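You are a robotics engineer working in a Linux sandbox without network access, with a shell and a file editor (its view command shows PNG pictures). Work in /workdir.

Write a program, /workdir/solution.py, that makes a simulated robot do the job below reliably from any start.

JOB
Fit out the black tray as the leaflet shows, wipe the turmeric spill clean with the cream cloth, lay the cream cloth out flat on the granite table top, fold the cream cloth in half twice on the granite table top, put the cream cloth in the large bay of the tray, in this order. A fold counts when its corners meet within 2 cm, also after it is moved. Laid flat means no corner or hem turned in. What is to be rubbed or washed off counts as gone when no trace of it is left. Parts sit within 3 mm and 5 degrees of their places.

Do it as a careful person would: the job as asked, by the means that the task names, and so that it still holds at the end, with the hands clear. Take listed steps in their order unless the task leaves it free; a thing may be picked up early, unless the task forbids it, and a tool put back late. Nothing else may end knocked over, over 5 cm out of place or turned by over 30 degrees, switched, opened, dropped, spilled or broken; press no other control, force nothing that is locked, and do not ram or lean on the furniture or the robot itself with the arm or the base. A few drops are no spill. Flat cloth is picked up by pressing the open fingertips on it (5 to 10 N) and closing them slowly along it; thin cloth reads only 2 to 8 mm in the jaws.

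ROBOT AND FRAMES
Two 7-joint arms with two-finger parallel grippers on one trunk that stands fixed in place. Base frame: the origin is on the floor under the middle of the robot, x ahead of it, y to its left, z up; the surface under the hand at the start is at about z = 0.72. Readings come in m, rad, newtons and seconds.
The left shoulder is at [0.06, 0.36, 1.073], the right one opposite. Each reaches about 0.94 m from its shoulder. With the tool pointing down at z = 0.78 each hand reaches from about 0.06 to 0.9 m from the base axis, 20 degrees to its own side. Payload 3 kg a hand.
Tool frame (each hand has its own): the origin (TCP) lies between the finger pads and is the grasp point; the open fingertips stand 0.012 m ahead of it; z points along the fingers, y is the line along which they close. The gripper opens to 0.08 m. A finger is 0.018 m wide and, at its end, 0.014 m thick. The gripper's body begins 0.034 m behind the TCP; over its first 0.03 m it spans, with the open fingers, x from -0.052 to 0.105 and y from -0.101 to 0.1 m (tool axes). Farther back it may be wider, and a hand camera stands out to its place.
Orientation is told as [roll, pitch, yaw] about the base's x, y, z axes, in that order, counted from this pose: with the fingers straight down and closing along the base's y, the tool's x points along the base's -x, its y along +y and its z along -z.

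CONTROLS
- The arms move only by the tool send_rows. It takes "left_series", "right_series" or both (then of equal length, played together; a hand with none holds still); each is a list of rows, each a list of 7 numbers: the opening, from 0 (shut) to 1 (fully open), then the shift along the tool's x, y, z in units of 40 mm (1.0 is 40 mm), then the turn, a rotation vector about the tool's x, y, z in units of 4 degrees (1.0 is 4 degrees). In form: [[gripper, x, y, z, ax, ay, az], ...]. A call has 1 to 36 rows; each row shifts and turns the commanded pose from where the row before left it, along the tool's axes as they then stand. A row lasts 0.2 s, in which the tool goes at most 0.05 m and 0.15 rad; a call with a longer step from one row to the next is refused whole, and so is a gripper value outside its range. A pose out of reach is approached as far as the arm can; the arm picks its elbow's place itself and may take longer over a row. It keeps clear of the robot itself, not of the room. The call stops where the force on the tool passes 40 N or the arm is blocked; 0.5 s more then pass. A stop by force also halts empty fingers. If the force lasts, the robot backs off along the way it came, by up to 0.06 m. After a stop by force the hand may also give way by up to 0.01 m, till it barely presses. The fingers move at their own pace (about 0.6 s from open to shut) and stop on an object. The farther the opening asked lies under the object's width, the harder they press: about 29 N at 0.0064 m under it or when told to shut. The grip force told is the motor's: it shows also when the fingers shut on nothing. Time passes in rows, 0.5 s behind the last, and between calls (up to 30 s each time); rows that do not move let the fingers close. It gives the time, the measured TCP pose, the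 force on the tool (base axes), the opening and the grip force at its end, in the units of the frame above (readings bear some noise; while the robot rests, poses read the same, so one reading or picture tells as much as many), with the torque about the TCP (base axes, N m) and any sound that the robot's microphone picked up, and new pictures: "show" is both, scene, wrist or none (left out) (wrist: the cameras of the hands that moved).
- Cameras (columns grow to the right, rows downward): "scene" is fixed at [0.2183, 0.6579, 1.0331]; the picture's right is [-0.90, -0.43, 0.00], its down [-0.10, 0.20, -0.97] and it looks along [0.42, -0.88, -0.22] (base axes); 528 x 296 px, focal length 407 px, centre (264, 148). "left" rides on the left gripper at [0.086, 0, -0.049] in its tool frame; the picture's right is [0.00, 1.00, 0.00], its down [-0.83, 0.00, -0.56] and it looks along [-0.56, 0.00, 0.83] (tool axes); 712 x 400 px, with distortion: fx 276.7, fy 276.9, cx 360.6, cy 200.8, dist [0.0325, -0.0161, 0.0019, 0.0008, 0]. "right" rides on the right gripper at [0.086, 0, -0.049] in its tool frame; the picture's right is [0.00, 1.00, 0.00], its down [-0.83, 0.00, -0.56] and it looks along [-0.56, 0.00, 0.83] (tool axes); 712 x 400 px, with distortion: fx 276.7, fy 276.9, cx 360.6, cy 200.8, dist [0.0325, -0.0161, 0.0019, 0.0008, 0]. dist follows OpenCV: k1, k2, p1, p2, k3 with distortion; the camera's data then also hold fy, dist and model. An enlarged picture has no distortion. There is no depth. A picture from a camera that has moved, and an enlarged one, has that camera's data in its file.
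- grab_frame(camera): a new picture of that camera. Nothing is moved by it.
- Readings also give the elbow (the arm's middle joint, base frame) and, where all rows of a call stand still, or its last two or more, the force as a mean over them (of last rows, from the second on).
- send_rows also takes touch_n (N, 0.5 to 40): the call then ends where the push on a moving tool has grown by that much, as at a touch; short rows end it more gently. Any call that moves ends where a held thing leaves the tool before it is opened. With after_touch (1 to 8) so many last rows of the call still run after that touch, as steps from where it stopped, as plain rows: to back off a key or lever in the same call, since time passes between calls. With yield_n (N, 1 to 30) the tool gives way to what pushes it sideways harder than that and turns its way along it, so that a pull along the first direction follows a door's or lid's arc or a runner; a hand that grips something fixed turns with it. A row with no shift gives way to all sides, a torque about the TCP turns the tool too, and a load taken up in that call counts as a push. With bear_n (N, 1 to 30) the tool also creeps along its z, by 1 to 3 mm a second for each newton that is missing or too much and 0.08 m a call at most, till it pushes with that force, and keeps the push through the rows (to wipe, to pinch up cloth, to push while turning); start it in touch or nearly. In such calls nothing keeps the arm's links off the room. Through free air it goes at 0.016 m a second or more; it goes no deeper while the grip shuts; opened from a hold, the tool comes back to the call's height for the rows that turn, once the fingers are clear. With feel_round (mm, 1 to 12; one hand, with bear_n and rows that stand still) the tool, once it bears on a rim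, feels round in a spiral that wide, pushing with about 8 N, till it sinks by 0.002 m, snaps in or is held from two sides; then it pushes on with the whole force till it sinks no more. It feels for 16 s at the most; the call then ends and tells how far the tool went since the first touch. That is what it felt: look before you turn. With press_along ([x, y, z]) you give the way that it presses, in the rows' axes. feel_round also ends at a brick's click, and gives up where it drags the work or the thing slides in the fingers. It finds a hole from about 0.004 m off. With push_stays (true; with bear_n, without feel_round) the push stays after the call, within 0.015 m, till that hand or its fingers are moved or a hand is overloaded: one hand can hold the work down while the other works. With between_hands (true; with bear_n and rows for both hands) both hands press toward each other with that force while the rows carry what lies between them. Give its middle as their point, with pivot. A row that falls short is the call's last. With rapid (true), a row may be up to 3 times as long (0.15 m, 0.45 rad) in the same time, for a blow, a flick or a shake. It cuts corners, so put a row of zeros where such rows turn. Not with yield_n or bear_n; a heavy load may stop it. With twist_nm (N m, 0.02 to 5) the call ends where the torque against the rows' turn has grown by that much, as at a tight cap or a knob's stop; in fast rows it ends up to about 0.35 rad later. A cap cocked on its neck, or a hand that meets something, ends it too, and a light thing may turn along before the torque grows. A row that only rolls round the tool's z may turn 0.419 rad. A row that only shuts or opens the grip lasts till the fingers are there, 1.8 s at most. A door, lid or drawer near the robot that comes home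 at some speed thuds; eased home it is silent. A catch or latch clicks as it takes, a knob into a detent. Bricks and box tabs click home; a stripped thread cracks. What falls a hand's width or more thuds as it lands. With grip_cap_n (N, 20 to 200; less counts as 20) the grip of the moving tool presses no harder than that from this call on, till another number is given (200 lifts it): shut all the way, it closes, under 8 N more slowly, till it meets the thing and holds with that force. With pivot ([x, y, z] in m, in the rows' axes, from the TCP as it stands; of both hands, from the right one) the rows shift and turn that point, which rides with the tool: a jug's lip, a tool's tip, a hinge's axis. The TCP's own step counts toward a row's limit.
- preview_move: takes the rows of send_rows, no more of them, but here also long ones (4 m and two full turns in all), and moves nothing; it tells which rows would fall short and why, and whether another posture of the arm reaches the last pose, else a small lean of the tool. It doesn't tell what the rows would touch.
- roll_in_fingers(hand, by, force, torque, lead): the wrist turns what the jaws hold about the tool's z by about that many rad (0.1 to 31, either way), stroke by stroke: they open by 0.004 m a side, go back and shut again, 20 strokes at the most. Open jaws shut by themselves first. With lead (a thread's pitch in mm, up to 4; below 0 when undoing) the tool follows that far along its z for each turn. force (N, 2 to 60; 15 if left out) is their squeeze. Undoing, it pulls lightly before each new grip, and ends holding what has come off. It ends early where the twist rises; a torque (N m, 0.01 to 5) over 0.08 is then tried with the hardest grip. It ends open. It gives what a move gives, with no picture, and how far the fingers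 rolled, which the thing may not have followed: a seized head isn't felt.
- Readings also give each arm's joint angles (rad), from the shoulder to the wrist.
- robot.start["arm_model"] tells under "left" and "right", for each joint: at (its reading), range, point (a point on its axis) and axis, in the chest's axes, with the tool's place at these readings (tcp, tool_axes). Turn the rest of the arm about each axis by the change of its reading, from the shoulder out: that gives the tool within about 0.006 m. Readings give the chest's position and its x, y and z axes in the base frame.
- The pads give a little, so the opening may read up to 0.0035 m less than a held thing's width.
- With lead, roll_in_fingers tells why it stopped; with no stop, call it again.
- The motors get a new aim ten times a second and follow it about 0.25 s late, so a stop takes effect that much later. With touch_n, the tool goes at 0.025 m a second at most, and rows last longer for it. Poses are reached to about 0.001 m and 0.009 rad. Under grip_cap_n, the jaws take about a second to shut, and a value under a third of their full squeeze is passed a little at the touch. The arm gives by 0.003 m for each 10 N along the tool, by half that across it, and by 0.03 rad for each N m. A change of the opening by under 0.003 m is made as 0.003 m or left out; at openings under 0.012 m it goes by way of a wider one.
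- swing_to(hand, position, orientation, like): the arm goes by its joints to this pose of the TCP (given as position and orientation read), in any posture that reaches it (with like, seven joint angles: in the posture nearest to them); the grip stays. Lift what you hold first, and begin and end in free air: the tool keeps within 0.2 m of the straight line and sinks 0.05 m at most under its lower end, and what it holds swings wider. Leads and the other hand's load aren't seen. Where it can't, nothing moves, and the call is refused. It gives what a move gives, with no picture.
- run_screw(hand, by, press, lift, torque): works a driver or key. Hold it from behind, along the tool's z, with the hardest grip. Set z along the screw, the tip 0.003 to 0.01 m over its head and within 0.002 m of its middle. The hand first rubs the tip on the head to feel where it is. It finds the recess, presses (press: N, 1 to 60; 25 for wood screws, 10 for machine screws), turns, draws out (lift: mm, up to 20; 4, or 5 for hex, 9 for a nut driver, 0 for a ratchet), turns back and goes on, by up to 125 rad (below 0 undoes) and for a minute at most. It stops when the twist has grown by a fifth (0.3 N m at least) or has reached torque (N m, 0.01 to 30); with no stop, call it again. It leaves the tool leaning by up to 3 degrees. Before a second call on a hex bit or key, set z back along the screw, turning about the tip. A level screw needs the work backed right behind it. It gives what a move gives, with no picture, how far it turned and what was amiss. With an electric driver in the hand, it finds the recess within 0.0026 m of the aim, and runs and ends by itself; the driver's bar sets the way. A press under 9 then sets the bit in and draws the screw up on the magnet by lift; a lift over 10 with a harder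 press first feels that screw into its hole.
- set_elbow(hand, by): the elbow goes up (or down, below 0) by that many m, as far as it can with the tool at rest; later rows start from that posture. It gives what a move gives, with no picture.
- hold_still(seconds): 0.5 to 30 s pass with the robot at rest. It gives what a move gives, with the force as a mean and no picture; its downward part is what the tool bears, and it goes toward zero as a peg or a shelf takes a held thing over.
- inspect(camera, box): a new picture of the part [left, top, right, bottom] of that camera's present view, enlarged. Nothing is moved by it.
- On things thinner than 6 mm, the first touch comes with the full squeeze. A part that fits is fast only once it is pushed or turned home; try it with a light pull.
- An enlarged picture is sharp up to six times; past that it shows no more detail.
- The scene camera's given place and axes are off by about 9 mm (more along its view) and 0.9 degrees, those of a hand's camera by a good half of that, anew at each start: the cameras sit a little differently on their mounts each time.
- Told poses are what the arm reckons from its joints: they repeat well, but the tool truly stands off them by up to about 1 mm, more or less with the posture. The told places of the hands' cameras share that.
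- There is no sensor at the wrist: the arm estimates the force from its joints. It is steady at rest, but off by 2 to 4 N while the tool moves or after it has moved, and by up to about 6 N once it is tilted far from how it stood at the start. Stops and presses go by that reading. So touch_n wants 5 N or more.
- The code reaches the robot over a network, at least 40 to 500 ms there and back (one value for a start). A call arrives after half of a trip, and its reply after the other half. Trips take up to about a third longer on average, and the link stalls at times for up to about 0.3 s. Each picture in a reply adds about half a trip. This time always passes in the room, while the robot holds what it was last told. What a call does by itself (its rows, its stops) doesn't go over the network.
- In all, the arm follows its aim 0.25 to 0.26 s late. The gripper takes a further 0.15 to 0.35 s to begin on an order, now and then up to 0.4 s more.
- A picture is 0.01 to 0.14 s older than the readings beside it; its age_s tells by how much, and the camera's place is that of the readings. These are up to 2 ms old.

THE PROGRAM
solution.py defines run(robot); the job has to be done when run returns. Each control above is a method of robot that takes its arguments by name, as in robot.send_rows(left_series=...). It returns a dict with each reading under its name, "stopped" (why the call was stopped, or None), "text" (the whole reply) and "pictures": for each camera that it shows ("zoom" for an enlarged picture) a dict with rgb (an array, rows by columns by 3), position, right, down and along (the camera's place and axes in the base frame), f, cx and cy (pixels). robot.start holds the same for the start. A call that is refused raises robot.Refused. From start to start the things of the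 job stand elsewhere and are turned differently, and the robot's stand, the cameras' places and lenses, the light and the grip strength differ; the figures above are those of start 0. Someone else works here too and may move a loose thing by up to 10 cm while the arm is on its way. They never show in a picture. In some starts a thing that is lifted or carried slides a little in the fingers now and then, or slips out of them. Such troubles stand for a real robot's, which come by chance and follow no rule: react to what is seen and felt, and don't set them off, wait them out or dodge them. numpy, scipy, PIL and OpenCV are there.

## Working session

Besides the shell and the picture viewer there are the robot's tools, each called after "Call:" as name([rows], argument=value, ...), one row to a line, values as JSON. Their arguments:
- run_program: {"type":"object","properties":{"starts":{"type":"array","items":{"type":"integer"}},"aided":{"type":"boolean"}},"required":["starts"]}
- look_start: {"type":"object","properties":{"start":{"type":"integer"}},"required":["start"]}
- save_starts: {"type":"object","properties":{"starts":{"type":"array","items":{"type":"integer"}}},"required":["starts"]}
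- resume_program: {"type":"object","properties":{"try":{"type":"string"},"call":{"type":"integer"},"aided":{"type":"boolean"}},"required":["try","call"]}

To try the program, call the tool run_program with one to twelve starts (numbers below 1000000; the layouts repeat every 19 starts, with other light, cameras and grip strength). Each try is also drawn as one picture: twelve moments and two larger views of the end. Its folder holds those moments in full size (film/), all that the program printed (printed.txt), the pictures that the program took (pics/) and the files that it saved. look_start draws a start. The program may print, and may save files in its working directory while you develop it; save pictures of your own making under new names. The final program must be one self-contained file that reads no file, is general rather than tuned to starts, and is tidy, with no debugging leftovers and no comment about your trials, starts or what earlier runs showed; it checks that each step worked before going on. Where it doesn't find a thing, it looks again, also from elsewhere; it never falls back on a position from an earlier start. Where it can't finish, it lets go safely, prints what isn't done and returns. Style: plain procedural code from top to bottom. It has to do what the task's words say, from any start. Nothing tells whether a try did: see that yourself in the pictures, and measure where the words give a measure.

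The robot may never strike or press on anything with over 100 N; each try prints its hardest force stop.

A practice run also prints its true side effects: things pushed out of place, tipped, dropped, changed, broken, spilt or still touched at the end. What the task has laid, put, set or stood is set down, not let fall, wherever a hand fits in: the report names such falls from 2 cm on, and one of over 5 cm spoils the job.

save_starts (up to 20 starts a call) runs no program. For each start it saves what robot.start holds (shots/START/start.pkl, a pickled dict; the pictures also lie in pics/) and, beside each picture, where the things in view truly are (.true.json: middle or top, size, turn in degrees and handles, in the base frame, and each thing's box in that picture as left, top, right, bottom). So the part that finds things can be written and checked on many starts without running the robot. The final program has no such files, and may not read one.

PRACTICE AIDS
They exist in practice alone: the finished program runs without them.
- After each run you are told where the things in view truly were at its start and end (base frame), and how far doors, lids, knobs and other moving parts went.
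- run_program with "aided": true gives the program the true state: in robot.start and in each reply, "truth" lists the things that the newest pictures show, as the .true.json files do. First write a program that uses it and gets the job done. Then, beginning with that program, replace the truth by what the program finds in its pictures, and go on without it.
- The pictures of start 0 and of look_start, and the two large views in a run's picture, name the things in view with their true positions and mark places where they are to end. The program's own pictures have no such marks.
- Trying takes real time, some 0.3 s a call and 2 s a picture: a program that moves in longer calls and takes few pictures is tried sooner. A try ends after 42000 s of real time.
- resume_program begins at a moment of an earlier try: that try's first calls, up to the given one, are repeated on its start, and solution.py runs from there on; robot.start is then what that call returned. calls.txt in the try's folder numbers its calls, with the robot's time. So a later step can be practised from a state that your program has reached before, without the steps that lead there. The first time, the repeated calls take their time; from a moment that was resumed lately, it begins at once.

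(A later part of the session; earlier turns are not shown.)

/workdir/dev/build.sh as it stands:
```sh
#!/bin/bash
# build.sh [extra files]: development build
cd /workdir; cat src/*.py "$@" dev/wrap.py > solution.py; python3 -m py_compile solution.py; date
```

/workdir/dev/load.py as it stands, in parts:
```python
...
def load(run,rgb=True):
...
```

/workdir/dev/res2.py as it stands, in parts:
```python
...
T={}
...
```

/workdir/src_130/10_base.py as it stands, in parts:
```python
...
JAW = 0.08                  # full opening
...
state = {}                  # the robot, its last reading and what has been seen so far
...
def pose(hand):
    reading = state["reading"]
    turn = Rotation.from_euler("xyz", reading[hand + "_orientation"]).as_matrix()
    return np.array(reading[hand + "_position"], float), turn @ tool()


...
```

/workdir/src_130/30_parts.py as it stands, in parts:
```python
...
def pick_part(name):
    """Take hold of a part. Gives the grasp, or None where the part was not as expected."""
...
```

Call:
run_program(starts=[504,505,506,507,508,509,510,511,512,513,514,515])

```text
start 504: the program ran to its end; ended at 533 s after 280 calls; force stops 0; side effects: none; picture: runs/131_start504/film.png
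truly, at the start (base frame, m): yellow rack middle [0.644, -0.091, 0.734], turned 133.0 degrees; white soap tub middle [0.616, 0.062, 0.742], turned -44.0 degrees; green scourer middle [0.769, 0.146, 0.73], turned 97.0 degrees; cream cloth middle [0.653, 0.419, 0.725], its own corners [[0.667, 0.45, 0.725], [0.451, 0.379, 0.724], [0.588, 0.46, 0.722], [0.858, 0.459, 0.721]], 57% lying open; turmeric spill middle [0.64, 0.05, 0.72], turned -90.0 degrees; granite table top top [0.7, 0.05, 0.72], turned -90.0 degrees; large bay of the tray top [0.653, -0.285, 0.724], turned -90.0 degrees; black tray middle [0.695, -0.285, 0.733], turned -90.0 degrees; leaflet middle [0.997, 0.018, 0.853], turned -86.0 degrees
truly, at the end (base frame, m): yellow rack middle [0.811, -0.251, 0.738], turned 90.0 degrees; white soap tub middle [0.811, -0.352, 0.746], turned -33.0 degrees; green scourer middle [0.812, -0.25, 0.762], turned -90.0 degrees; cream cloth middle [0.653, -0.296, 0.73], its own corners [[0.575, -0.364, 0.734], [0.575, -0.364, 0.728], [0.573, -0.366, 0.726], [0.58, -0.368, 0.725]], 26% lying open; granite table top top [0.7, 0.05, 0.72], turned -90.0 degrees; large bay of the tray top [0.653, -0.287, 0.724], turned -90.0 degrees; black tray middle [0.695, -0.287, 0.733], turned -90.0 degrees
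The job is done.

start 505: the program ran to its end; ended at 492 s after 268 calls; force stops 0; side effects: none; picture: runs/131_start505/film.png
truly, at the start (base frame, m): yellow rack middle [0.655, -0.15, 0.734], turned -13.0 degrees; white soap tub middle [0.747, 0.047, 0.742], turned -155.0 degrees; green scourer middle [0.648, 0.036, 0.73], turned 119.0 degrees; cream cloth middle [0.581, 0.282, 0.725], its own corners [[0.576, 0.316, 0.725], [0.432, 0.141, 0.724], [0.504, 0.284, 0.722], [0.736, 0.422, 0.721]], 56% lying open; turmeric spill middle [0.59, 0.0, 0.72], turned -90.0 degrees; granite table top top [0.65, 0.0, 0.72], turned -90.0 degrees; large bay of the tray top [0.602, -0.335, 0.724], turned -90.0 degrees; black tray middle [0.645, -0.335, 0.733], turned -90.0 degrees
truly, at the end (base frame, m): yellow rack middle [0.758, -0.3, 0.738], turned 90.0 degrees; white soap tub middle [0.758, -0.401, 0.746], turned -111.0 degrees; green scourer middle [0.763, -0.301, 0.762], turned 90.0 degrees; cream cloth middle [0.602, -0.338, 0.729], its own corners [[0.52, -0.41, 0.734], [0.521, -0.405, 0.726], [0.525, -0.409, 0.726], [0.53, -0.41, 0.725]], 27% lying open; granite table top top [0.65, 0.0, 0.72], turned -90.0 degrees; large bay of the tray top [0.6, -0.336, 0.724], turned -90.0 degrees; black tray middle [0.643, -0.337, 0.733], turned -90.0 degrees
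The job is done.

start 506: the program ran to its end; ended at 649 s after 311 calls; force stops 0; side effects: none; picture: runs/131_start506/film.png
truly, at the start (base frame, m): yellow rack middle [0.523, 0.012, 0.734], turned 83.0 degrees; white soap tub middle [0.745, 0.041, 0.742], turned -77.0 degrees; green scourer middle [0.618, -0.127, 0.73], turned 161.0 degrees; cream cloth middle [0.638, 0.311, 0.725], its own corners [[0.637, 0.345, 0.725], [0.47, 0.191, 0.724], [0.562, 0.322, 0.722], [0.81, 0.428, 0.721]], 57% lying open; turmeric spill middle [0.59, -0.05, 0.72], turned -90.0 degrees; granite table top top [0.65, -0.05, 0.72], turned -90.0 degrees; large bay of the tray top [0.602, -0.385, 0.724], turned -90.0 degrees; black tray middle [0.645, -0.385, 0.733], turned -90.0 degrees; leaflet middle [0.892, -0.001, 0.853], turned -91.0 degrees
truly, at the end (base frame, m): yellow rack middle [0.76, -0.352, 0.738], turned 90.0 degrees; white soap tub middle [0.76, -0.453, 0.746], turned -47.0 degrees; green scourer middle [0.761, -0.352, 0.762], turned -90.0 degrees; cream cloth middle [0.605, -0.391, 0.729], its own corners [[0.525, -0.464, 0.726], [0.531, -0.462, 0.725], [0.523, -0.46, 0.732], [0.521, -0.457, 0.727]], 27% lying open; granite table top top [0.65, -0.05, 0.72], turned -90.0 degrees; large bay of the tray top [0.601, -0.389, 0.724], turned -90.0 degrees; black tray middle [0.643, -0.389, 0.733], turned -90.0 degrees
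The job is done.

start 507: the program ran to its end; ended at 493 s after 272 calls; force stops 0; side effects: none; picture: runs/131_start507/film.png
truly, at the start (base frame, m): yellow rack middle [0.587, 0.029, 0.734], turned -69.0 degrees; white soap tub middle [0.837, 0.151, 0.742], turned -99.0 degrees; green scourer middle [0.741, -0.135, 0.73], turned -85.0 degrees; cream cloth middle [0.656, 0.339, 0.725], its own corners [[0.664, 0.372, 0.725], [0.464, 0.264, 0.724], [0.585, 0.369, 0.722], [0.852, 0.411, 0.721]], 57% lying open; turmeric spill middle [0.64, 0.0, 0.72], turned -90.0 degrees; granite table top top [0.7, 0.0, 0.72], turned -90.0 degrees; large bay of the tray top [0.652, -0.335, 0.724], turned -90.0 degrees; black tray middle [0.695, -0.335, 0.733], turned -90.0 degrees
truly, at the end (base frame, m): yellow rack middle [0.809, -0.301, 0.738], turned -91.0 degrees; white soap tub middle [0.808, -0.401, 0.746], turned -51.0 degrees; green scourer middle [0.809, -0.3, 0.762], turned -90.0 degrees; cream cloth middle [0.651, -0.337, 0.729], its own corners [[0.57, -0.402, 0.729], [0.57, -0.404, 0.727], [0.571, -0.408, 0.727], [0.577, -0.41, 0.725]], 26% lying open; granite table top top [0.7, 0.0, 0.72], turned -90.0 degrees; large bay of the tray top [0.65, -0.336, 0.724], turned -91.0 degrees; black tray middle [0.693, -0.336, 0.733], turned -91.0 degrees
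The job is done.

start 508: the program ran to its end; ended at 522 s after 282 calls; force stops 0; side effects: none; picture: runs/131_start508/film.png
truly, at the start (base frame, m): yellow rack middle [0.742, -0.099, 0.734], turned -135.0 degrees; white soap tub middle [0.631, 0.007, 0.742], turned 142.0 degrees; green scourer middle [0.697, 0.139, 0.73], turned 46.0 degrees; cream cloth middle [0.621, 0.365, 0.725], its own corners [[0.616, 0.398, 0.725], [0.469, 0.225, 0.724], [0.544, 0.367, 0.722], [0.777, 0.502, 0.721]], 56% lying open; turmeric spill middle [0.59, 0.05, 0.72], turned -90.0 degrees; granite table top top [0.65, 0.05, 0.72], turned -90.0 degrees; large bay of the tray top [0.602, -0.285, 0.724], turned -90.0 degrees; black tray middle [0.645, -0.285, 0.733], turned -90.0 degrees
truly, at the end (base frame, m): yellow rack middle [0.76, -0.248, 0.738], turned -90.0 degrees; white soap tub middle [0.761, -0.349, 0.746], turned 156.0 degrees; green scourer middle [0.76, -0.248, 0.762], turned -90.0 degrees; cream cloth middle [0.604, -0.287, 0.73], its own corners [[0.526, -0.356, 0.729], [0.525, -0.354, 0.728], [0.523, -0.358, 0.726], [0.531, -0.36, 0.725]], 26% lying open; granite table top top [0.65, 0.05, 0.72], turned -90.0 degrees; large bay of the tray top [0.602, -0.285, 0.724], turned -90.0 degrees; black tray middle [0.645, -0.285, 0.733], turned -90.0 degrees
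The job is done.

start 509: the program ran to its end; ended at 222 s after 102 calls; force stops 0; side effects: none; picture: runs/131_start509/film.png
truly, at the start (base frame, m): yellow rack middle [0.791, -0.035, 0.734], turned 85.0 degrees; white soap tub middle [0.738, 0.125, 0.742], turned -113.0 degrees; green scourer middle [0.633, -0.111, 0.73], turned 153.0 degrees; cream cloth middle [0.634, 0.313, 0.725], its own corners [[0.633, 0.348, 0.725], [0.47, 0.189, 0.724], [0.558, 0.323, 0.722], [0.803, 0.436, 0.721]], 57% lying open; turmeric spill middle [0.59, -0.05, 0.72], turned -90.0 degrees; granite table top top [0.65, -0.05, 0.72], turned -90.0 degrees; large bay of the tray top [0.602, -0.385, 0.724], turned -90.0 degrees; black tray middle [0.645, -0.385, 0.733], turned -90.0 degrees
truly, at the end (base frame, m): yellow rack middle [0.806, -0.107, 0.734], turned 86.0 degrees; white soap tub middle [0.738, 0.125, 0.742], turned -113.0 degrees; green scourer middle [0.633, -0.111, 0.73], turned 153.0 degrees; cream cloth middle [0.634, 0.313, 0.725], its own corners [[0.633, 0.348, 0.725], [0.47, 0.189, 0.724], [0.558, 0.323, 0.722], [0.803, 0.436, 0.721]], 57% lying open; turmeric spill middle [0.59, -0.05, 0.72], turned -90.0 degrees; granite table top top [0.65, -0.05, 0.72], turned -90.0 degrees; large bay of the tray top [0.602, -0.385, 0.724], turned -90.0 degrees; leaflet middle [0.949, 0.029, 0.853], turned -87.0 degrees; black tray middle [0.645, -0.385, 0.733], turned -90.0 degrees
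Stopped, because the rack would not sit in its place. Not done: fit out the tray; wipe the spill; lay out and fold the cloth; put the cloth in the bay.

start 510: the program ran to its end; ended at 600 s after 271 calls; force stops 0; side effects: none; picture: runs/131_start510/film.png
truly, at the start (base frame, m): yellow rack middle [0.681, -0.094, 0.734], turned -116.0 degrees; white soap tub middle [0.694, 0.186, 0.742], turned -79.0 degrees; green scourer middle [0.617, 0.11, 0.73], turned 97.0 degrees; cream cloth middle [0.634, 0.366, 0.725], its own corners [[0.636, 0.4, 0.725], [0.462, 0.253, 0.724], [0.559, 0.381, 0.722], [0.812, 0.475, 0.721]], 56% lying open; turmeric spill middle [0.59, 0.05, 0.72], turned -90.0 degrees; granite table top top [0.65, 0.05, 0.72], turned -90.0 degrees; large bay of the tray top [0.602, -0.285, 0.724], turned -90.0 degrees; black tray middle [0.645, -0.285, 0.733], turned -90.0 degrees
truly, at the end (base frame, m): yellow rack middle [0.758, -0.248, 0.738], turned -90.0 degrees; white soap tub middle [0.757, -0.349, 0.746], turned -5.0 degrees; green scourer middle [0.76, -0.248, 0.762], turned 90.0 degrees; cream cloth middle [0.599, -0.289, 0.73], its own corners [[0.515, -0.354, 0.733], [0.515, -0.349, 0.727], [0.522, -0.36, 0.725], [0.53, -0.363, 0.725]], 26% lying open; granite table top top [0.65, 0.05, 0.72], turned -90.0 degrees; large bay of the tray top [0.599, -0.285, 0.724], turned -90.0 degrees; black tray middle [0.642, -0.285, 0.733], turned -90.0 degrees
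The job is done.

start 511: the program ran to its end; ended at 524 s after 259 calls; force stops 0; side effects: none; picture: runs/131_start511/film.png
truly, at the start (base frame, m): yellow rack middle [0.64, -0.149, 0.734], turned -113.0 degrees; white soap tub middle [0.628, 0.026, 0.742], turned -90.0 degrees; green scourer middle [0.712, 0.002, 0.73], turned 104.0 degrees; cream cloth middle [0.606, 0.27, 0.725], its own corners [[0.609, 0.304, 0.725], [0.431, 0.162, 0.724], [0.531, 0.287, 0.722], [0.786, 0.375, 0.721]], 56% lying open; turmeric spill middle [0.59, -0.05, 0.72], turned -90.0 degrees; granite table top top [0.65, -0.05, 0.72], turned -90.0 degrees; large bay of the tray top [0.602, -0.385, 0.724], turned -90.0 degrees; black tray middle [0.645, -0.385, 0.733], turned -90.0 degrees; leaflet middle [0.895, -0.011, 0.853], turned -90.0 degrees
truly, at the end (base frame, m): yellow rack middle [0.762, -0.349, 0.738], turned -91.0 degrees; white soap tub middle [0.761, -0.449, 0.746], turned -74.0 degrees; green scourer middle [0.762, -0.348, 0.762], turned 90.0 degrees; cream cloth middle [0.607, -0.389, 0.729], its own corners [[0.526, -0.46, 0.729], [0.528, -0.461, 0.728], [0.527, -0.455, 0.726], [0.533, -0.461, 0.726]], 27% lying open; granite table top top [0.65, -0.05, 0.72], turned -90.0 degrees; large bay of the tray top [0.603, -0.385, 0.724], turned -90.0 degrees; black tray middle [0.645, -0.385, 0.733], turned -90.0 degrees
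The job is done.

start 512: the program ran to its end; ended at 548 s after 300 calls; force stops 0; side effects: none; picture: runs/131_start512/film.png
truly, at the start (base frame, m): yellow rack middle [0.69, -0.14, 0.734], turned -123.0 degrees; white soap tub middle [0.747, 0.043, 0.742], turned -96.0 degrees; green scourer middle [0.813, -0.139, 0.73], turned -1.0 degrees; cream cloth middle [0.659, 0.281, 0.725], its own corners [[0.667, 0.314, 0.725], [0.468, 0.203, 0.724], [0.588, 0.31, 0.722], [0.854, 0.356, 0.721]], 57% lying open; turmeric spill middle [0.64, -0.05, 0.72], turned -90.0 degrees; granite table top top [0.7, -0.05, 0.72], turned -90.0 degrees; large bay of the tray top [0.652, -0.385, 0.724], turned -90.0 degrees; black tray middle [0.695, -0.385, 0.733], turned -90.0 degrees
truly, at the end (base frame, m): yellow rack middle [0.808, -0.352, 0.738], turned -91.0 degrees; white soap tub middle [0.807, -0.452, 0.746], turned -21.0 degrees; green scourer middle [0.809, -0.351, 0.762], turned 90.0 degrees; cream cloth middle [0.654, -0.392, 0.729], its own corners [[0.574, -0.462, 0.733], [0.575, -0.459, 0.731], [0.572, -0.457, 0.73], [0.577, -0.463, 0.726]], 25% lying open; granite table top top [0.7, -0.05, 0.72], turned -90.0 degrees; large bay of the tray top [0.649, -0.387, 0.724], turned -91.0 degrees; black tray middle [0.692, -0.387, 0.733], turned -91.0 degrees
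The job is done.

start 513: the program ran to its end; ended at 469 s after 254 calls; force stops 0; side effects: none; picture: runs/131_start513/film.png
truly, at the start (base frame, m): yellow rack middle [0.742, -0.272, 0.734], turned -100.0 degrees; white soap tub middle [0.706, -0.069, 0.742], turned -57.0 degrees; green scourer middle [0.601, -0.287, 0.73], turned 88.0 degrees; cream cloth middle [0.582, 0.195, 0.725], its own corners [[0.594, 0.227, 0.725], [0.382, 0.143, 0.724], [0.515, 0.233, 0.722], [0.785, 0.244, 0.721]], 57% lying open; turmeric spill middle [0.59, -0.15, 0.72], turned -90.0 degrees; granite table top top [0.65, -0.15, 0.72], turned -90.0 degrees; large bay of the tray top [0.602, -0.485, 0.724], turned -90.0 degrees; black tray middle [0.645, -0.485, 0.733], turned -90.0 degrees
truly, at the end (base frame, m): yellow rack middle [0.761, -0.449, 0.738], turned -90.0 degrees; white soap tub middle [0.762, -0.55, 0.746], turned -42.0 degrees; green scourer middle [0.761, -0.449, 0.762], turned 90.0 degrees; cream cloth middle [0.605, -0.489, 0.73], its own corners [[0.531, -0.561, 0.729], [0.532, -0.562, 0.728], [0.535, -0.562, 0.726], [0.543, -0.564, 0.725]], 26% lying open; granite table top top [0.65, -0.15, 0.72], turned -90.0 degrees; large bay of the tray top [0.603, -0.486, 0.724], turned -90.0 degrees; black tray middle [0.645, -0.486, 0.733], turned -90.0 degrees
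The job is done.

start 514: the program ran to its end; ended at 487 s after 263 calls; force stops 0; side effects: none; picture: runs/131_start514/film.png
truly, at the start (base frame, m): yellow rack middle [0.654, -0.241, 0.734], turned 118.0 degrees; white soap tub middle [0.707, 0.032, 0.742], turned -92.0 degrees; green scourer middle [0.743, -0.107, 0.73], turned -44.0 degrees; cream cloth middle [0.601, 0.231, 0.725], its own corners [[0.607, 0.264, 0.725], [0.416, 0.141, 0.724], [0.528, 0.255, 0.722], [0.79, 0.32, 0.721]], 57% lying open; turmeric spill middle [0.59, -0.1, 0.72], turned -90.0 degrees; granite table top top [0.65, -0.1, 0.72], turned -90.0 degrees; large bay of the tray top [0.602, -0.435, 0.724], turned -90.0 degrees; black tray middle [0.645, -0.435, 0.733], turned -90.0 degrees; leaflet middle [0.937, -0.093, 0.853], turned -91.0 degrees
truly, at the end (base frame, m): yellow rack middle [0.756, -0.399, 0.738], turned 90.0 degrees; white soap tub middle [0.756, -0.499, 0.746], turned -78.0 degrees; green scourer middle [0.757, -0.4, 0.762], turned -90.0 degrees; cream cloth middle [0.598, -0.44, 0.729], its own corners [[0.514, -0.508, 0.728], [0.516, -0.507, 0.727], [0.523, -0.511, 0.726], [0.528, -0.515, 0.725]], 27% lying open; granite table top top [0.65, -0.1, 0.72], turned -90.0 degrees; large bay of the tray top [0.598, -0.435, 0.724], turned -90.0 degrees; black tray middle [0.641, -0.435, 0.733], turned -90.0 degrees
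The job is done.

start 515: the program ran to its end; ended at 540 s after 290 calls; force stops 0; side effects: none; picture: runs/131_start515/film.png
truly, at the start (base frame, m): yellow rack middle [0.761, 0.063, 0.734], turned 108.0 degrees; white soap tub middle [0.686, 0.175, 0.742], turned -104.0 degrees; green scourer middle [0.632, -0.002, 0.73], turned -79.0 degrees; cream cloth middle [0.642, 0.349, 0.725], its own corners [[0.645, 0.381, 0.724], [0.47, 0.236, 0.724], [0.566, 0.363, 0.722], [0.818, 0.461, 0.721]], 57% lying open; turmeric spill middle [0.59, 0.05, 0.72], turned -90.0 degrees; granite table top top [0.65, 0.05, 0.72], turned -90.0 degrees; large bay of the tray top [0.602, -0.285, 0.724], turned -90.0 degrees; black tray middle [0.645, -0.285, 0.733], turned -90.0 degrees
truly, at the end (base frame, m): yellow rack middle [0.76, -0.249, 0.738], turned 91.0 degrees; white soap tub middle [0.761, -0.35, 0.746], turned -43.0 degrees; green scourer middle [0.761, -0.249, 0.762], turned -89.0 degrees; cream cloth middle [0.605, -0.294, 0.729], its own corners [[0.524, -0.356, 0.731], [0.522, -0.354, 0.728], [0.524, -0.363, 0.727], [0.533, -0.366, 0.725]], 27% lying open; granite table top top [0.65, 0.05, 0.72], turned -90.0 degrees; large bay of the tray top [0.602, -0.288, 0.724], turned -90.0 degrees; black tray middle [0.645, -0.287, 0.733], turned -90.0 degrees
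The job is done.
```

```bash
cd /workdir; ls runs/131_start509; ls runs/131_start509/pics | wc -l; sed -n '1,45p' runs/131_start509/calls.txt | cut -c1-200; cat runs/131_start509/printed.txt
```

```text
calls.txt
film
film.png
pics
printed.txt
solution.py
64
1 1.8 s send_rows
2 5.7 s send_rows
3 8.6 s send_rows
4 12.9 s send_rows
5 15.2 s send_rows
6 22.6 s send_rows
7 25.8 s send_rows
8 25.9 s grab_frame
9 26.8 s send_rows
10 30.6 s send_rows
11 30.7 s grab_frame
12 34.3 s send_rows
13 35.5 s send_rows
14 35.6 s grab_frame
15 37.0 s send_rows
16 39.5 s send_rows
17 39.6 s grab_frame
18 42.7 s send_rows
19 42.8 s grab_frame
20 43.8 s send_rows
21 48.8 s send_rows
22 53.1 s send_rows
23 54.1 s send_rows
24 55.8 s send_rows
25 57.6 s send_rows
26 58.8 s send_rows
27 62.8 s send_rows
28 66.5 s send_rows
29 66.6 s grab_frame
30 69.7 s send_rows
31 69.7 s grab_frame
32 75.2 s send_rows
33 75.2 s grab_frame
34 76.3 s send_rows
35 80.5 s send_rows
36 84.8 s send_rows
37 85.8 s send_rows
38 87.6 s send_rows
39 88.8 s send_rows
40 90.2 s send_rows
41 91.5 s send_rows
42 94.8 s send_rows
43 95.1 s grab_frame
44 97.7 s send_rows
45 99.2 s send_rows
Stopped, because the rack would not sit in its place. Not done: fit out the tray; wipe the spill; lay out and fold the cloth; put the cloth in the bay.
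```

View /workdir/runs/131_start509/film.png

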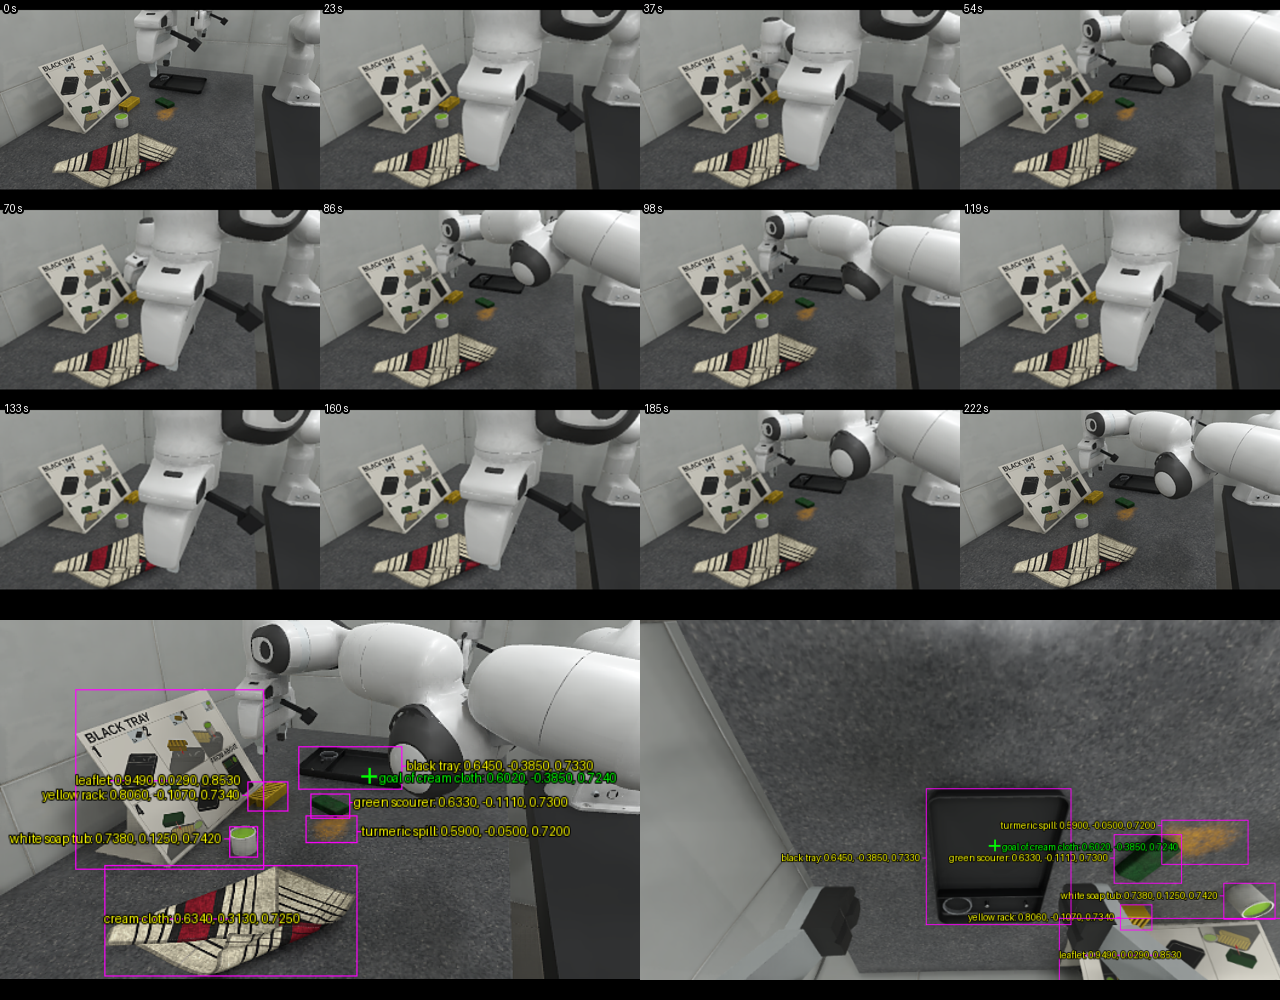

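```bash
cd /workdir; cp solution.py dev/final_131.py; dev/build.sh
```

```text
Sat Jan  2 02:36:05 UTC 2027
```

Call:
run_program(starts=[509,505,510], aided=true)

```text
start 509: the program ran to its end; ended at 596 s after 328 calls; force stops 0; side effects: none; picture: runs/132_start509/film.png
truly, at the start (base frame, m): yellow rack middle [0.791, -0.035, 0.734], turned 85.0 degrees; white soap tub middle [0.738, 0.125, 0.742], turned -113.0 degrees; green scourer middle [0.633, -0.111, 0.73], turned 153.0 degrees; cream cloth middle [0.634, 0.313, 0.725], its own corners [[0.633, 0.348, 0.725], [0.47, 0.189, 0.724], [0.558, 0.323, 0.722], [0.803, 0.436, 0.721]], 57% lying open; turmeric spill middle [0.59, -0.05, 0.72], turned -90.0 degrees; granite table top top [0.65, -0.05, 0.72], turned -90.0 degrees; large bay of the tray top [0.602, -0.385, 0.724], turned -90.0 degrees; black tray middle [0.645, -0.385, 0.733], turned -90.0 degrees
truly, at the end (base frame, m): yellow rack middle [0.761, -0.352, 0.738], turned 90.0 degrees; white soap tub middle [0.76, -0.452, 0.746], turned -44.0 degrees; green scourer middle [0.762, -0.352, 0.762], turned 91.0 degrees; cream cloth middle [0.606, -0.392, 0.73], its own corners [[0.526, -0.458, 0.73], [0.525, -0.457, 0.728], [0.525, -0.461, 0.726], [0.53, -0.462, 0.725]], 26% lying open; granite table top top [0.65, -0.05, 0.72], turned -90.0 degrees; large bay of the tray top [0.602, -0.389, 0.724], turned -90.0 degrees; black tray middle [0.645, -0.389, 0.733], turned -90.0 degrees
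The job is done.

start 505: the program ran to its end; ended at 520 s after 288 calls; force stops 0; side effects: none; picture: runs/132_start505/film.png
truly, at the start (base frame, m): yellow rack middle [0.655, -0.15, 0.734], turned -13.0 degrees; white soap tub middle [0.747, 0.047, 0.742], turned -155.0 degrees; green scourer middle [0.648, 0.036, 0.73], turned 119.0 degrees; cream cloth middle [0.581, 0.282, 0.725], its own corners [[0.576, 0.316, 0.725], [0.432, 0.141, 0.724], [0.504, 0.284, 0.722], [0.736, 0.422, 0.721]], 56% lying open; turmeric spill middle [0.59, 0.0, 0.72], turned -90.0 degrees; granite table top top [0.65, 0.0, 0.72], turned -90.0 degrees; large bay of the tray top [0.602, -0.335, 0.724], turned -90.0 degrees; black tray middle [0.645, -0.335, 0.733], turned -90.0 degrees
truly, at the end (base frame, m): yellow rack middle [0.761, -0.299, 0.738], turned 90.0 degrees; white soap tub middle [0.76, -0.399, 0.746], turned -110.0 degrees; green scourer middle [0.762, -0.298, 0.762], turned 90.0 degrees; cream cloth middle [0.604, -0.341, 0.729], its own corners [[0.528, -0.408, 0.73], [0.527, -0.41, 0.728], [0.529, -0.413, 0.727], [0.537, -0.415, 0.725]], 26% lying open; granite table top top [0.65, 0.0, 0.72], turned -90.0 degrees; large bay of the tray top [0.603, -0.335, 0.724], turned -90.0 degrees; black tray middle [0.645, -0.335, 0.733], turned -90.0 degrees
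The job is done.

start 510: the program ran to its end; ended at 625 s after 290 calls; force stops 0; side effects: none; picture: runs/132_start510/film.png
truly, at the start (base frame, m): yellow rack middle [0.681, -0.094, 0.734], turned -116.0 degrees; white soap tub middle [0.694, 0.186, 0.742], turned -79.0 degrees; green scourer middle [0.617, 0.11, 0.73], turned 97.0 degrees; cream cloth middle [0.634, 0.366, 0.725], its own corners [[0.636, 0.4, 0.725], [0.462, 0.253, 0.724], [0.559, 0.381, 0.722], [0.812, 0.475, 0.721]], 56% lying open; turmeric spill middle [0.59, 0.05, 0.72], turned -90.0 degrees; granite table top top [0.65, 0.05, 0.72], turned -90.0 degrees; large bay of the tray top [0.602, -0.285, 0.724], turned -90.0 degrees; black tray middle [0.645, -0.285, 0.733], turned -90.0 degrees
truly, at the end (base frame, m): yellow rack middle [0.758, -0.251, 0.738], turned -90.0 degrees; white soap tub middle [0.758, -0.351, 0.746], turned -8.0 degrees; green scourer middle [0.76, -0.251, 0.762], turned 90.0 degrees; cream cloth middle [0.602, -0.294, 0.729], its own corners [[0.515, -0.36, 0.732], [0.518, -0.353, 0.727], [0.521, -0.362, 0.726], [0.528, -0.362, 0.725]], 26% lying open; granite table top top [0.65, 0.05, 0.72], turned -90.0 degrees; large bay of the tray top [0.6, -0.286, 0.724], turned -90.0 degrees; black tray middle [0.642, -0.286, 0.733], turned -90.0 degrees
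The job is done.
```

```bash
cd /workdir; python3 dev/k.py 132; awk '/STAGE fitted/{exit} /^grasp|^draw|^leaflet|part rack|^hold|^standing|^seated|fallen/' runs/132_start509/log.txt | cut -c1-170 | head -40; ls runs/131_start509/pics | tr '\n' ' '; cat dev/load.py; cat dev/mont.py
```

```text
505 | flat(6) | f1 -2,1,-7 -3,0,-8 | dr 2 | fold2 -4,4,1 -2,4,-2 -2,3,0 =6 | fold2 -4,4,1 -2,4,-2 -2,3,0 =6 | held w4.2 4,3,4 0,0,-12 -1,-2,-2 =17 | in w4.2 38,6,-36 -3,21,17 -1,3,0 =69 | stowed 8,-2,-2 -1,5,3 -2,3,1 =12
509 | flat(5) | f1 -5,1,-10 -2,2,-10 | dr 4 | fold2 -5,5,1 -4,5,-2 -2,5,0 =7 | fold2 -5,5,1 -4,5,-2 -2,5,0 =7 | held w4.2 8,4,9 3,3,-3 4,1,0 =13 | in w4.2 7,-6,-7 4,16,19 4,3,2 =34 | stowed 5,-1,-1 1,3,4 0,4,2 =8
510 | flat(5) | f1 -8,-1,-9 -1,2,-11 | dr 4 | fold2 -2,4,1 -4,0,-3 1,2,-1 =6 | fold2 -2,4,1 -4,0,-3 1,2,-1 =6 | held w4.3 4,0,9 -5,3,-11 -4,-4,-2 =22 | in w4.0 11,-7,-15 0,6,7 -1,6,-5 =28 | stowed 7,0,-1 -6,2,6 -3,9,1 =15
leaflet [0.8564 0.024  0.72  ]
  part rack [ 0.7533 -0.0144  0.752 ] 87.7 3.17 0.0
  part rack [ 0.7872 -0.0337  0.724 ] 86.3 0.86 0.0
  part rack [ 0.7921 -0.0365  0.72  ] 86.3 0.84 0.0
  part rack [ 0.7537 -0.0508  0.752 ] 85.2 3.3 0.0
  part rack [ 0.7868 -0.0374  0.724 ] 86.5 0.89 0.0
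  part rack [ 0.7917 -0.0354  0.72  ] 86.5 0.86 0.0
grasp rack right False [ 0.7917 -0.0354  0.743 ] [0.06 0.  ] [ 0.1492 -0.0091 -0.9888] 1.51
  part rack [ 0.792  -0.0387  0.752 ] 76.1 15.43 0.0
  part rack [ 0.7917 -0.0362  0.724 ] 84.8 1.63 0.0
  part rack [ 0.7921 -0.0355  0.72  ] 85.1 0.37 0.0
grasp rack right True [0.472 0.022 0.752] [0.07 0.  ] [ 0.  0. -1.] 0.0
  part rack [0.4695 0.0195 0.752 ] 178.4 14.02 0.0
  part rack [0.4722 0.0178 0.724 ] 179.7 1.22 0.0
  part rack [0.4732 0.0177 0.72  ] 179.8 0.34 0.0
  part rack [0.4771 0.0202 0.752 ] 179.8 12.36 0.0
  part rack [0.4864 0.0138 0.724 ] 177.2 0.67 0.0
  part rack [0.4868 0.0122 0.72  ] 177.3 0.32 0.0
grasp rack right True [0.4868 0.0122 0.752 ] [0.07 0.  ] [-0.  0. -1.] -0.05
  part rack [0.4833 0.0129 0.752 ] 177.0 14.04 0.0
  part rack [0.4857 0.0127 0.724 ] 177.1 1.21 0.0
  part rack [0.4867 0.0126 0.72  ] 177.1 0.31 0.0
hold rack [0.0006 0.     0.0322] [ 0.0011 -0.0011  0.0382] [-0.0116 -0.0043 -0.0042] 0.00022698424290783548 0.0
standing -0.0008729670807706702
  part rack [ 0.762  -0.3486  0.724 ] 90.4 0.32 0.0
  part rack [ 0.7615 -0.3481  0.724 ] 90.1 0.22 0.0
seated rack [-0.0001  0.0004 -0.    ] 0.11241022207439984
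grasp tub left False [0.739  0.1247 0.762 ] [0.07 0.  ] [-0.  0. -1.] -1.05
grasp tub right True [0.472 0.022 0.761] [0.07 0.  ] [ 0.  0. -1.] 1.57
grasp tub right True [0.494  0.0244 0.761 ] [0.07 0.  ] [-0.  0. -1.] -4.71
hold tub [-0.0006  0.      0.041 ] [-0.001  -0.0016  0.0413] [-0.0004 -0.0041 -0.    ] 0.001289802497152696 0.25
standing -0.0005881233231616045
  part rack [ 0.7621 -0.3485  0.724 ] 90.4 0.29 0.0
seated tub [-0.0022 -0.0009  0.    ] 0.0
grasp scourer right True [ 0.6337 -0.1127  0.738 ] [0.068 0.   ] [ 0.  0. -1.] -3.61
hold scourer [0.0002 0.     0.0186] [-0.0014 -0.0003  0.0183] [ 0.0037 -0.0039 -0.009 ] 0.00014447094408836446 0.4166666666666667
standing 0.0001133099151017225
seated scourer [ 0.0011 -0.0004 -0.    ] 0.6479947278985431
000_left.json 000_left.png 000_right.json 000_right.png 000_scene.json 000_scene.png 001_left.json 001_left.png 001_right.json 001_right.png 002_left.json 002_left.png 002_right.json 002_right.png 004_left.json 004_left.png 004_right.json 004_right.png 005_left.json 005_left.png 005_right.json 005_right.png 007_left.json 007_left.png 007_right.json 007_right.png 011_right.json 011_right.png 015_right.json 015_right.png 018_right.json 018_right.png 022_right.json 022_right.png 025_right.json 025_right.png 038_right.json 038_right.png 041_right.json 041_right.png 044_right.json 044_right.png 057_right.json 057_right.png 069_right.json 069_right.png 082_right.json 082_right.png 084_right.json 084_right.png 097_right.json 097_right.png 099_right.json 099_right.png 102_right.json 102_right.png 104_right.json 104_right.png 116_right.json 116_right.png 118_right.json 118_right.png 120_right.json 120_right.png import pickle,glob,cv2,os,re,numpy as np
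def load(run,rgb=True):
    d=run if os.path.isdir(run) else 'runs/'+run
    C=[]
    with open(d+'/calls.pkl','rb') as f:
        while True:
            try: C.append(pickle.load(f))
            except EOFError: break
    for cam in ('left','right','scene','zoom'):
        fs=sorted(glob.glob(f'{d}/pics/*_{cam}.png'),key=lambda f:int(os.path.basename(f).split('_')[0]))
        ps=[c[2]['pictures'][cam] for c in C if cam in c[2]['pictures']]
        if len(fs)!=len(ps): fs=fs[len(fs)-len(ps):] if len(fs)>len(ps) else [None]*(len(ps)-len(fs))+fs
        for f,p in zip(fs,ps):
            p['file']=f
            if rgb and f: p['rgb']=cv2.imread(f)[...,::-1].copy()
    return C
def truths(C):
    T={}
    for c in C:
        for x in c[2].get('truth') or []: T[x['name']]=x
    return T
import cv2, numpy as np, sys
def mont(files, cols, out, scale=1.0, labels=None):
    ims=[]
    for i,f in enumerate(files):
        im=cv2.imread(f) if isinstance(f,str) else f.copy()
        if scale!=1: im=cv2.resize(im,None,fx=scale,fy=scale,interpolation=cv2.INTER_AREA if scale<1 else cv2.INTER_CUBIC)
        if labels is not None: cv2.putText(im,str(labels[i]),(4,16),0,0.55,(0,255,255),2)
        ims.append(im)
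    h=max(i.shape[0] for i in ims); w=max(i.shape[1] for i in ims)
    rows=(len(ims)+cols-1)//cols
    M=np.zeros((rows*h,cols*w,3),np.uint8)
    for i,im in enumerate(ims):
        M[i//cols*h:i//cols*h+im.shape[0], i%cols*w:i%cols*w+im.shape[1]]=im
    cv2.imwrite(out,M)
if __name__=='__main__':
    mont(sys.argv[4:],int(sys.argv[2]),sys.argv[1],float(sys.argv[3]),[f.split('/')[-1][:-4] for f in sys.argv[4:]])
```

```bash
cd /workdir; python3 dev/mont.py view/a.png 4 0.45 $(for n in 015 018 022 025 038 041 044 057 069 082 084 097; do echo runs/131_start509/pics/${n}_right.png; done); python3 - <<'E'
import json,glob
for f in sorted(glob.glob('runs/131_start509/pics/*right.json'))[6:]:
    j=json.load(open(f)); print(f[-14:],[round(x,3) for x in j['position']],[round(x,2) for x in j['along']])
E
sed -n '19,102p' runs/131_start509/calls.txt | awk '{printf "%s:%s%s ",$1,$2,substr($4,1,1)}'
```

```text
011_right.json [0.692, -0.377, 0.89] [0.56, -0.0, -0.83]
015_right.json [0.282, 0.002, 1.101] [0.47, -0.0, -0.88]
018_right.json [0.772, -0.12, 0.853] [0.16, 0.55, -0.82]
022_right.json [0.784, -0.109, 0.915] [-0.01, 0.39, -0.92]
025_right.json [0.857, -0.06, 0.915] [-0.37, 0.12, -0.92]
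038_right.json [0.721, -0.119, 0.917] [-0.01, 0.39, -0.92]
041_right.json [0.789, -0.069, 0.916] [-0.36, 0.13, -0.92]
044_right.json [0.644, -0.044, 0.915] [0.39, -0.0, -0.92]
057_right.json [0.573, -0.256, 0.962] [0.24, 0.38, -0.89]
069_right.json [0.717, -0.127, 0.916] [-0.01, 0.39, -0.92]
082_right.json [0.747, -0.114, 0.916] [-0.01, 0.38, -0.93]
084_right.json [0.814, -0.067, 0.916] [-0.36, 0.13, -0.92]
097_right.json [0.725, -0.118, 0.914] [-0.01, 0.38, -0.92]
099_right.json [0.791, -0.067, 0.916] [-0.36, 0.13, -0.92]
102_right.json [0.647, -0.042, 0.916] [0.39, 0.0, -0.92]
104_right.json [0.701, 0.029, 0.916] [0.1, -0.37, -0.92]
116_right.json [0.723, -0.116, 0.915] [-0.01, 0.39, -0.92]
118_right.json [0.792, -0.065, 0.917] [-0.36, 0.13, -0.92]
120_right.json [0.647, -0.041, 0.914] [0.39, -0.0, -0.92]
19:42.8g 20:43.8s 21:48.8s 22:53.1s 23:54.1s 24:55.8s 25:57.6s 26:58.8s 27:62.8s 28:66.5s 29:66.6g 30:69.7s 31:69.7g 32:75.2s 33:75.2g 34:76.3s 35:80.5s 36:84.8s 37:85.8s 38:87.6s 39:88.8s 40:90.2s 41:91.5s 42:94.8s 43:95.1g 44:97.7s 45:99.2s 46:100.2s 47:102.1s 48:103.9s 49:105.1s 50:109.6s 51:114.2s 52:114.2g 53:115.3s 54:118.7s 55:123.1s 56:124.3s 57:126.1s 58:127.3s 59:129.2s 60:133.3s 61:137.0s 62:137.1g 63:140.1s 64:140.2g 65:141.3s 66:146.3s 67:150.6s 68:151.6s 69:153.4s 70:155.2s 71:156.4s 72:160.3s 73:164.1s 74:164.2g 75:167.2s 76:167.4g 77:172.8s 78:172.9g 79:176.1s 80:176.2g 81:177.2s 82:180.7s 83:185.0s 84:186.0s 85:187.8s 86:189.6s 87:190.8s 88:194.6s 89:198.2s 90:198.2g 91:201.3s 92:201.4g 93:206.9s 94:207.0g 95:208.1s 96:211.6s 97:215.8s 98:216.8s 99:218.6s 100:219.7s 101:221.1s 102:222.3s 
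```

View /workdir/view/a.png

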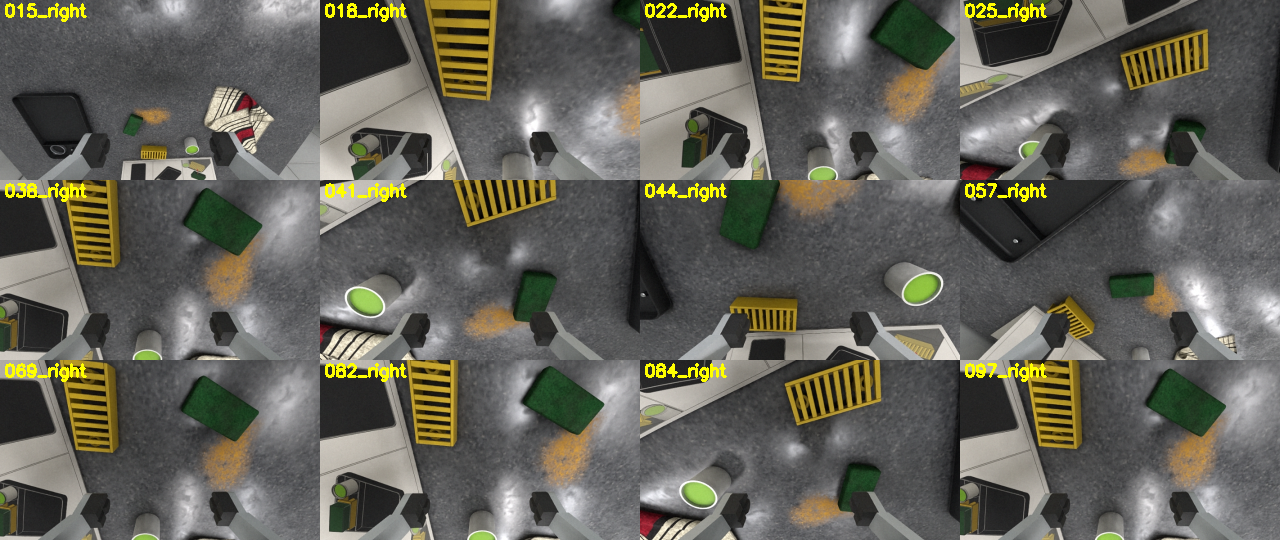

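```bash
cd /workdir; cat > /tmp/c.py <<'E'
state['grip']['right']=JAW
state['parts']['rack']=None
state['fallen']['rack']=pose('right')[0]
for _ in range(2):
    g=pick_part('rack'); log('G',g and g['direct'],state['robot'].T.get('yellow rack'))
E
python3 dev/res2.py '132_509:begun' /tmp/c.py
```

```text
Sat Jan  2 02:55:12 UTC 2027
132_start509 call 5 t 15.2
```

Call:
resume_program(try="131_start509", call=14, aided=true)

```text
start 509: the program ran to its end; ended at 75 s after 22 calls; force stops 0; side effects: none; picture: runs/133_start509/film.png
truly, at the start (base frame, m): yellow rack middle [0.791, -0.035, 0.734], turned 85.0 degrees; white soap tub middle [0.738, 0.125, 0.742], turned -113.0 degrees; green scourer middle [0.633, -0.111, 0.73], turned 153.0 degrees; cream cloth middle [0.634, 0.313, 0.725], its own corners [[0.633, 0.348, 0.725], [0.47, 0.189, 0.724], [0.558, 0.323, 0.722], [0.803, 0.436, 0.721]], 57% lying open; turmeric spill middle [0.59, -0.05, 0.72], turned -90.0 degrees; granite table top top [0.65, -0.05, 0.72], turned -90.0 degrees; large bay of the tray top [0.602, -0.385, 0.724], turned -90.0 degrees; black tray middle [0.645, -0.385, 0.733], turned -90.0 degrees
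truly, at the end (base frame, m): yellow rack middle [0.806, -0.107, 0.734], turned 86.0 degrees; white soap tub middle [0.738, 0.125, 0.742], turned -113.0 degrees; green scourer middle [0.633, -0.111, 0.73], turned 153.0 degrees; cream cloth middle [0.634, 0.313, 0.725], its own corners [[0.633, 0.348, 0.725], [0.47, 0.189, 0.724], [0.558, 0.323, 0.722], [0.803, 0.436, 0.721]], 57% lying open; turmeric spill middle [0.59, -0.05, 0.72], turned -90.0 degrees; granite table top top [0.65, -0.05, 0.72], turned -90.0 degrees; large bay of the tray top [0.602, -0.385, 0.724], turned -90.0 degrees; leaflet middle [0.949, 0.029, 0.853], turned -87.0 degrees; black tray middle [0.645, -0.385, 0.733], turned -90.0 degrees
```

```bash
cd /workdir; cut -c1-330 runs/133_start509/log.txt | grep -v 'part \|grab_frame\|^tray\|^rim'; python3 - <<'E'
import pickle
S=pickle.load(open('runs/132_start509/state_begun.pkl','rb')); print(S['leaflet'])
E
```

```text
  #1 36.7 hold_ {'seconds': 0.5} 
FROM 132_509 15.2 36.7
  #2 37.7 send_  R [0.7832, -0.0345, 0.8496] [-0.15, 0.005, 1.511] F[-0.5, -1.3, -0.3] w0.08 
  #3 40.6 send_  R [0.7815, -0.0359, 0.8498] [-0.005, 0.197, 1.592] F[-0.2, 0.2, -0.4] w0.08 
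  fallen rack None 2.0
  #5 43.8 send_  R [0.785, -0.0332, 0.8501] [0.002, 0.192, 2.805] F[-0.6, -0.8, -0.4] w0.08 
draw clear rack [ 0.8063 -0.1073  0.76  ] [-0.04  0.    0.  ]
  #7 45.1 send_  R [0.7854, -0.0337, 0.8812] [0.0, 0.194, 2.805] F[-1.7, -1.0, -0.7] w0.08 
  #8 50.1 send_  R [0.3786, -0.439, 0.9897] [0.0, 0.0, -0.007] F[0.7, -0.3, 0.0] w0.08 
  #9 54.4 send_  L [0.7581, -0.0427, 0.8905] [0.005, -0.002, 0.0] F[-2.1, -0.1, -2.3] w0.0  left hand out of reach, approached as far as the arm can: row 17 (row 17: the arm is stretched; short by 0.003 m and 0.0 rad)
  #10 55.4 send_ {'touch_n': 6} L [0.7584, -0.0438, 0.8864] [0.005, -0.004, 0.0] F[-1.5, -1.5, -1.7] w0.0  left hand out of reach, approached as far as the arm can: row 2 (row 2: the arm is stretched; short by 0.006 m and 0.0 rad)
  #11 57.2 send_ {'bear_n': 5} L [0.758, -0.0444, 0.8705] [0.007, -0.002, 0.0] F[-0.3, -2.6, -0.6] w0.0 
  #12 58.4 send_ {'bear_n': 5} L [0.7444, -0.0447, 0.8662] [0.007, -0.004, 0.0] F[0.0, -1.8, -0.1] w0.0  left hand out of reach, approached as far as the arm can: row 3 (row 3: joint 4 at its end (1 is at the shoulder); short by 0.005 m and 0.0 rad)
  #13 59.7 send_  L [0.7445, -0.0445, 0.8954] [0.007, -0.002, 0.0] F[-1.3, -1.2, -2.4] w0.0 
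G None {'name': 'yellow rack', 'centre': [0.806, -0.107, 0.734], 'size': [0.11, 0.052, 0.028], 'yaw': 86.0, 'tilt': 0, 'foot_top_z': [0.72, 0.748]}
  #14 61.0 send_  L [0.7445, -0.0445, 0.8955] [0.007, -0.002, 0.0] F[-1.2, -1.2, -2.4] w0.0796  left hand out of reach, approached as far as the arm can: row 1 (row 1: joint 4 at its end (1 is at the shoulder); short by 0.039 m and 0.0 rad)
  #15 64.3 send_  R [0.6258, -0.194, 0.9054] [-0.005, 0.127, 0.969] F[-0.7, -0.8, -0.4] w0.08  right hand out of reach, approached as far as the arm can: row 10 (row 10: the arm would meet the other arm; short by 0.034 m and 0.087 rad)
draw clear rack [ 0.8059 -0.1078  0.76  ] [-0.04  0.    0.  ]
  #17 67.8 send_  R [0.381, -0.4401, 0.9884] [0.005, -0.005, 0.002] F[-0.4, 0.9, 0.0] w0.08 
  #18 69.4 send_  L [0.7525, -0.0521, 0.8934] [0.003, 0.002, 0.0] F[-1.7, -0.5, -0.8] w0.0  left hand out of reach, approached as far as the arm can: row 1 (row 1: the arm is stretched; short by 0.018 m and 0.0 rad)
  #19 70.4 send_ {'touch_n': 6} L [0.7519, -0.0532, 0.889] [0.003, 0.0, 0.0] F[-1.0, -2.1, -1.5] w0.0  left hand out of reach, approached as far as the arm can: row 2 (row 2: the arm is stretched; short by 0.006 m and 0.0 rad)
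  #20 72.2 send_ {'bear_n': 5} L [0.7522, -0.0528, 0.8737] [0.005, 0.002, 0.0] F[-1.6, -2.5, -0.6] w0.0 
  #21 73.4 send_ {'bear_n': 5} L [0.7386, -0.0535, 0.8686] [0.005, 0.002, 0.0] F[-1.0, -1.3, -1.9] w0.0  left hand out of reach, approached as far as the arm can: row 3 (row 3: joint 4 at its end (1 is at the shoulder); short by 0.005 m and 0.0 rad)
  #22 74.6 send_  L [0.7384, -0.053, 0.8985] [0.005, 0.002, 0.0] F[-1.5, -2.6, -3.5] w0.0 
G None {'name': 'yellow rack', 'centre': [0.806, -0.107, 0.734], 'size': [0.11, 0.052, 0.028], 'yaw': 86.0, 'tilt': 0, 'foot_top_z': [0.72, 0.748]}
wall 20.182942152023315
(array([0.8564231, 0.024    , 0.72     ]), array([[ 0.99865725, -0.05180444,  0.        ],
       [ 0.05180444,  0.99865725,  0.        ],
       [ 0.        ,  0.        ,  1.        ]]))
```

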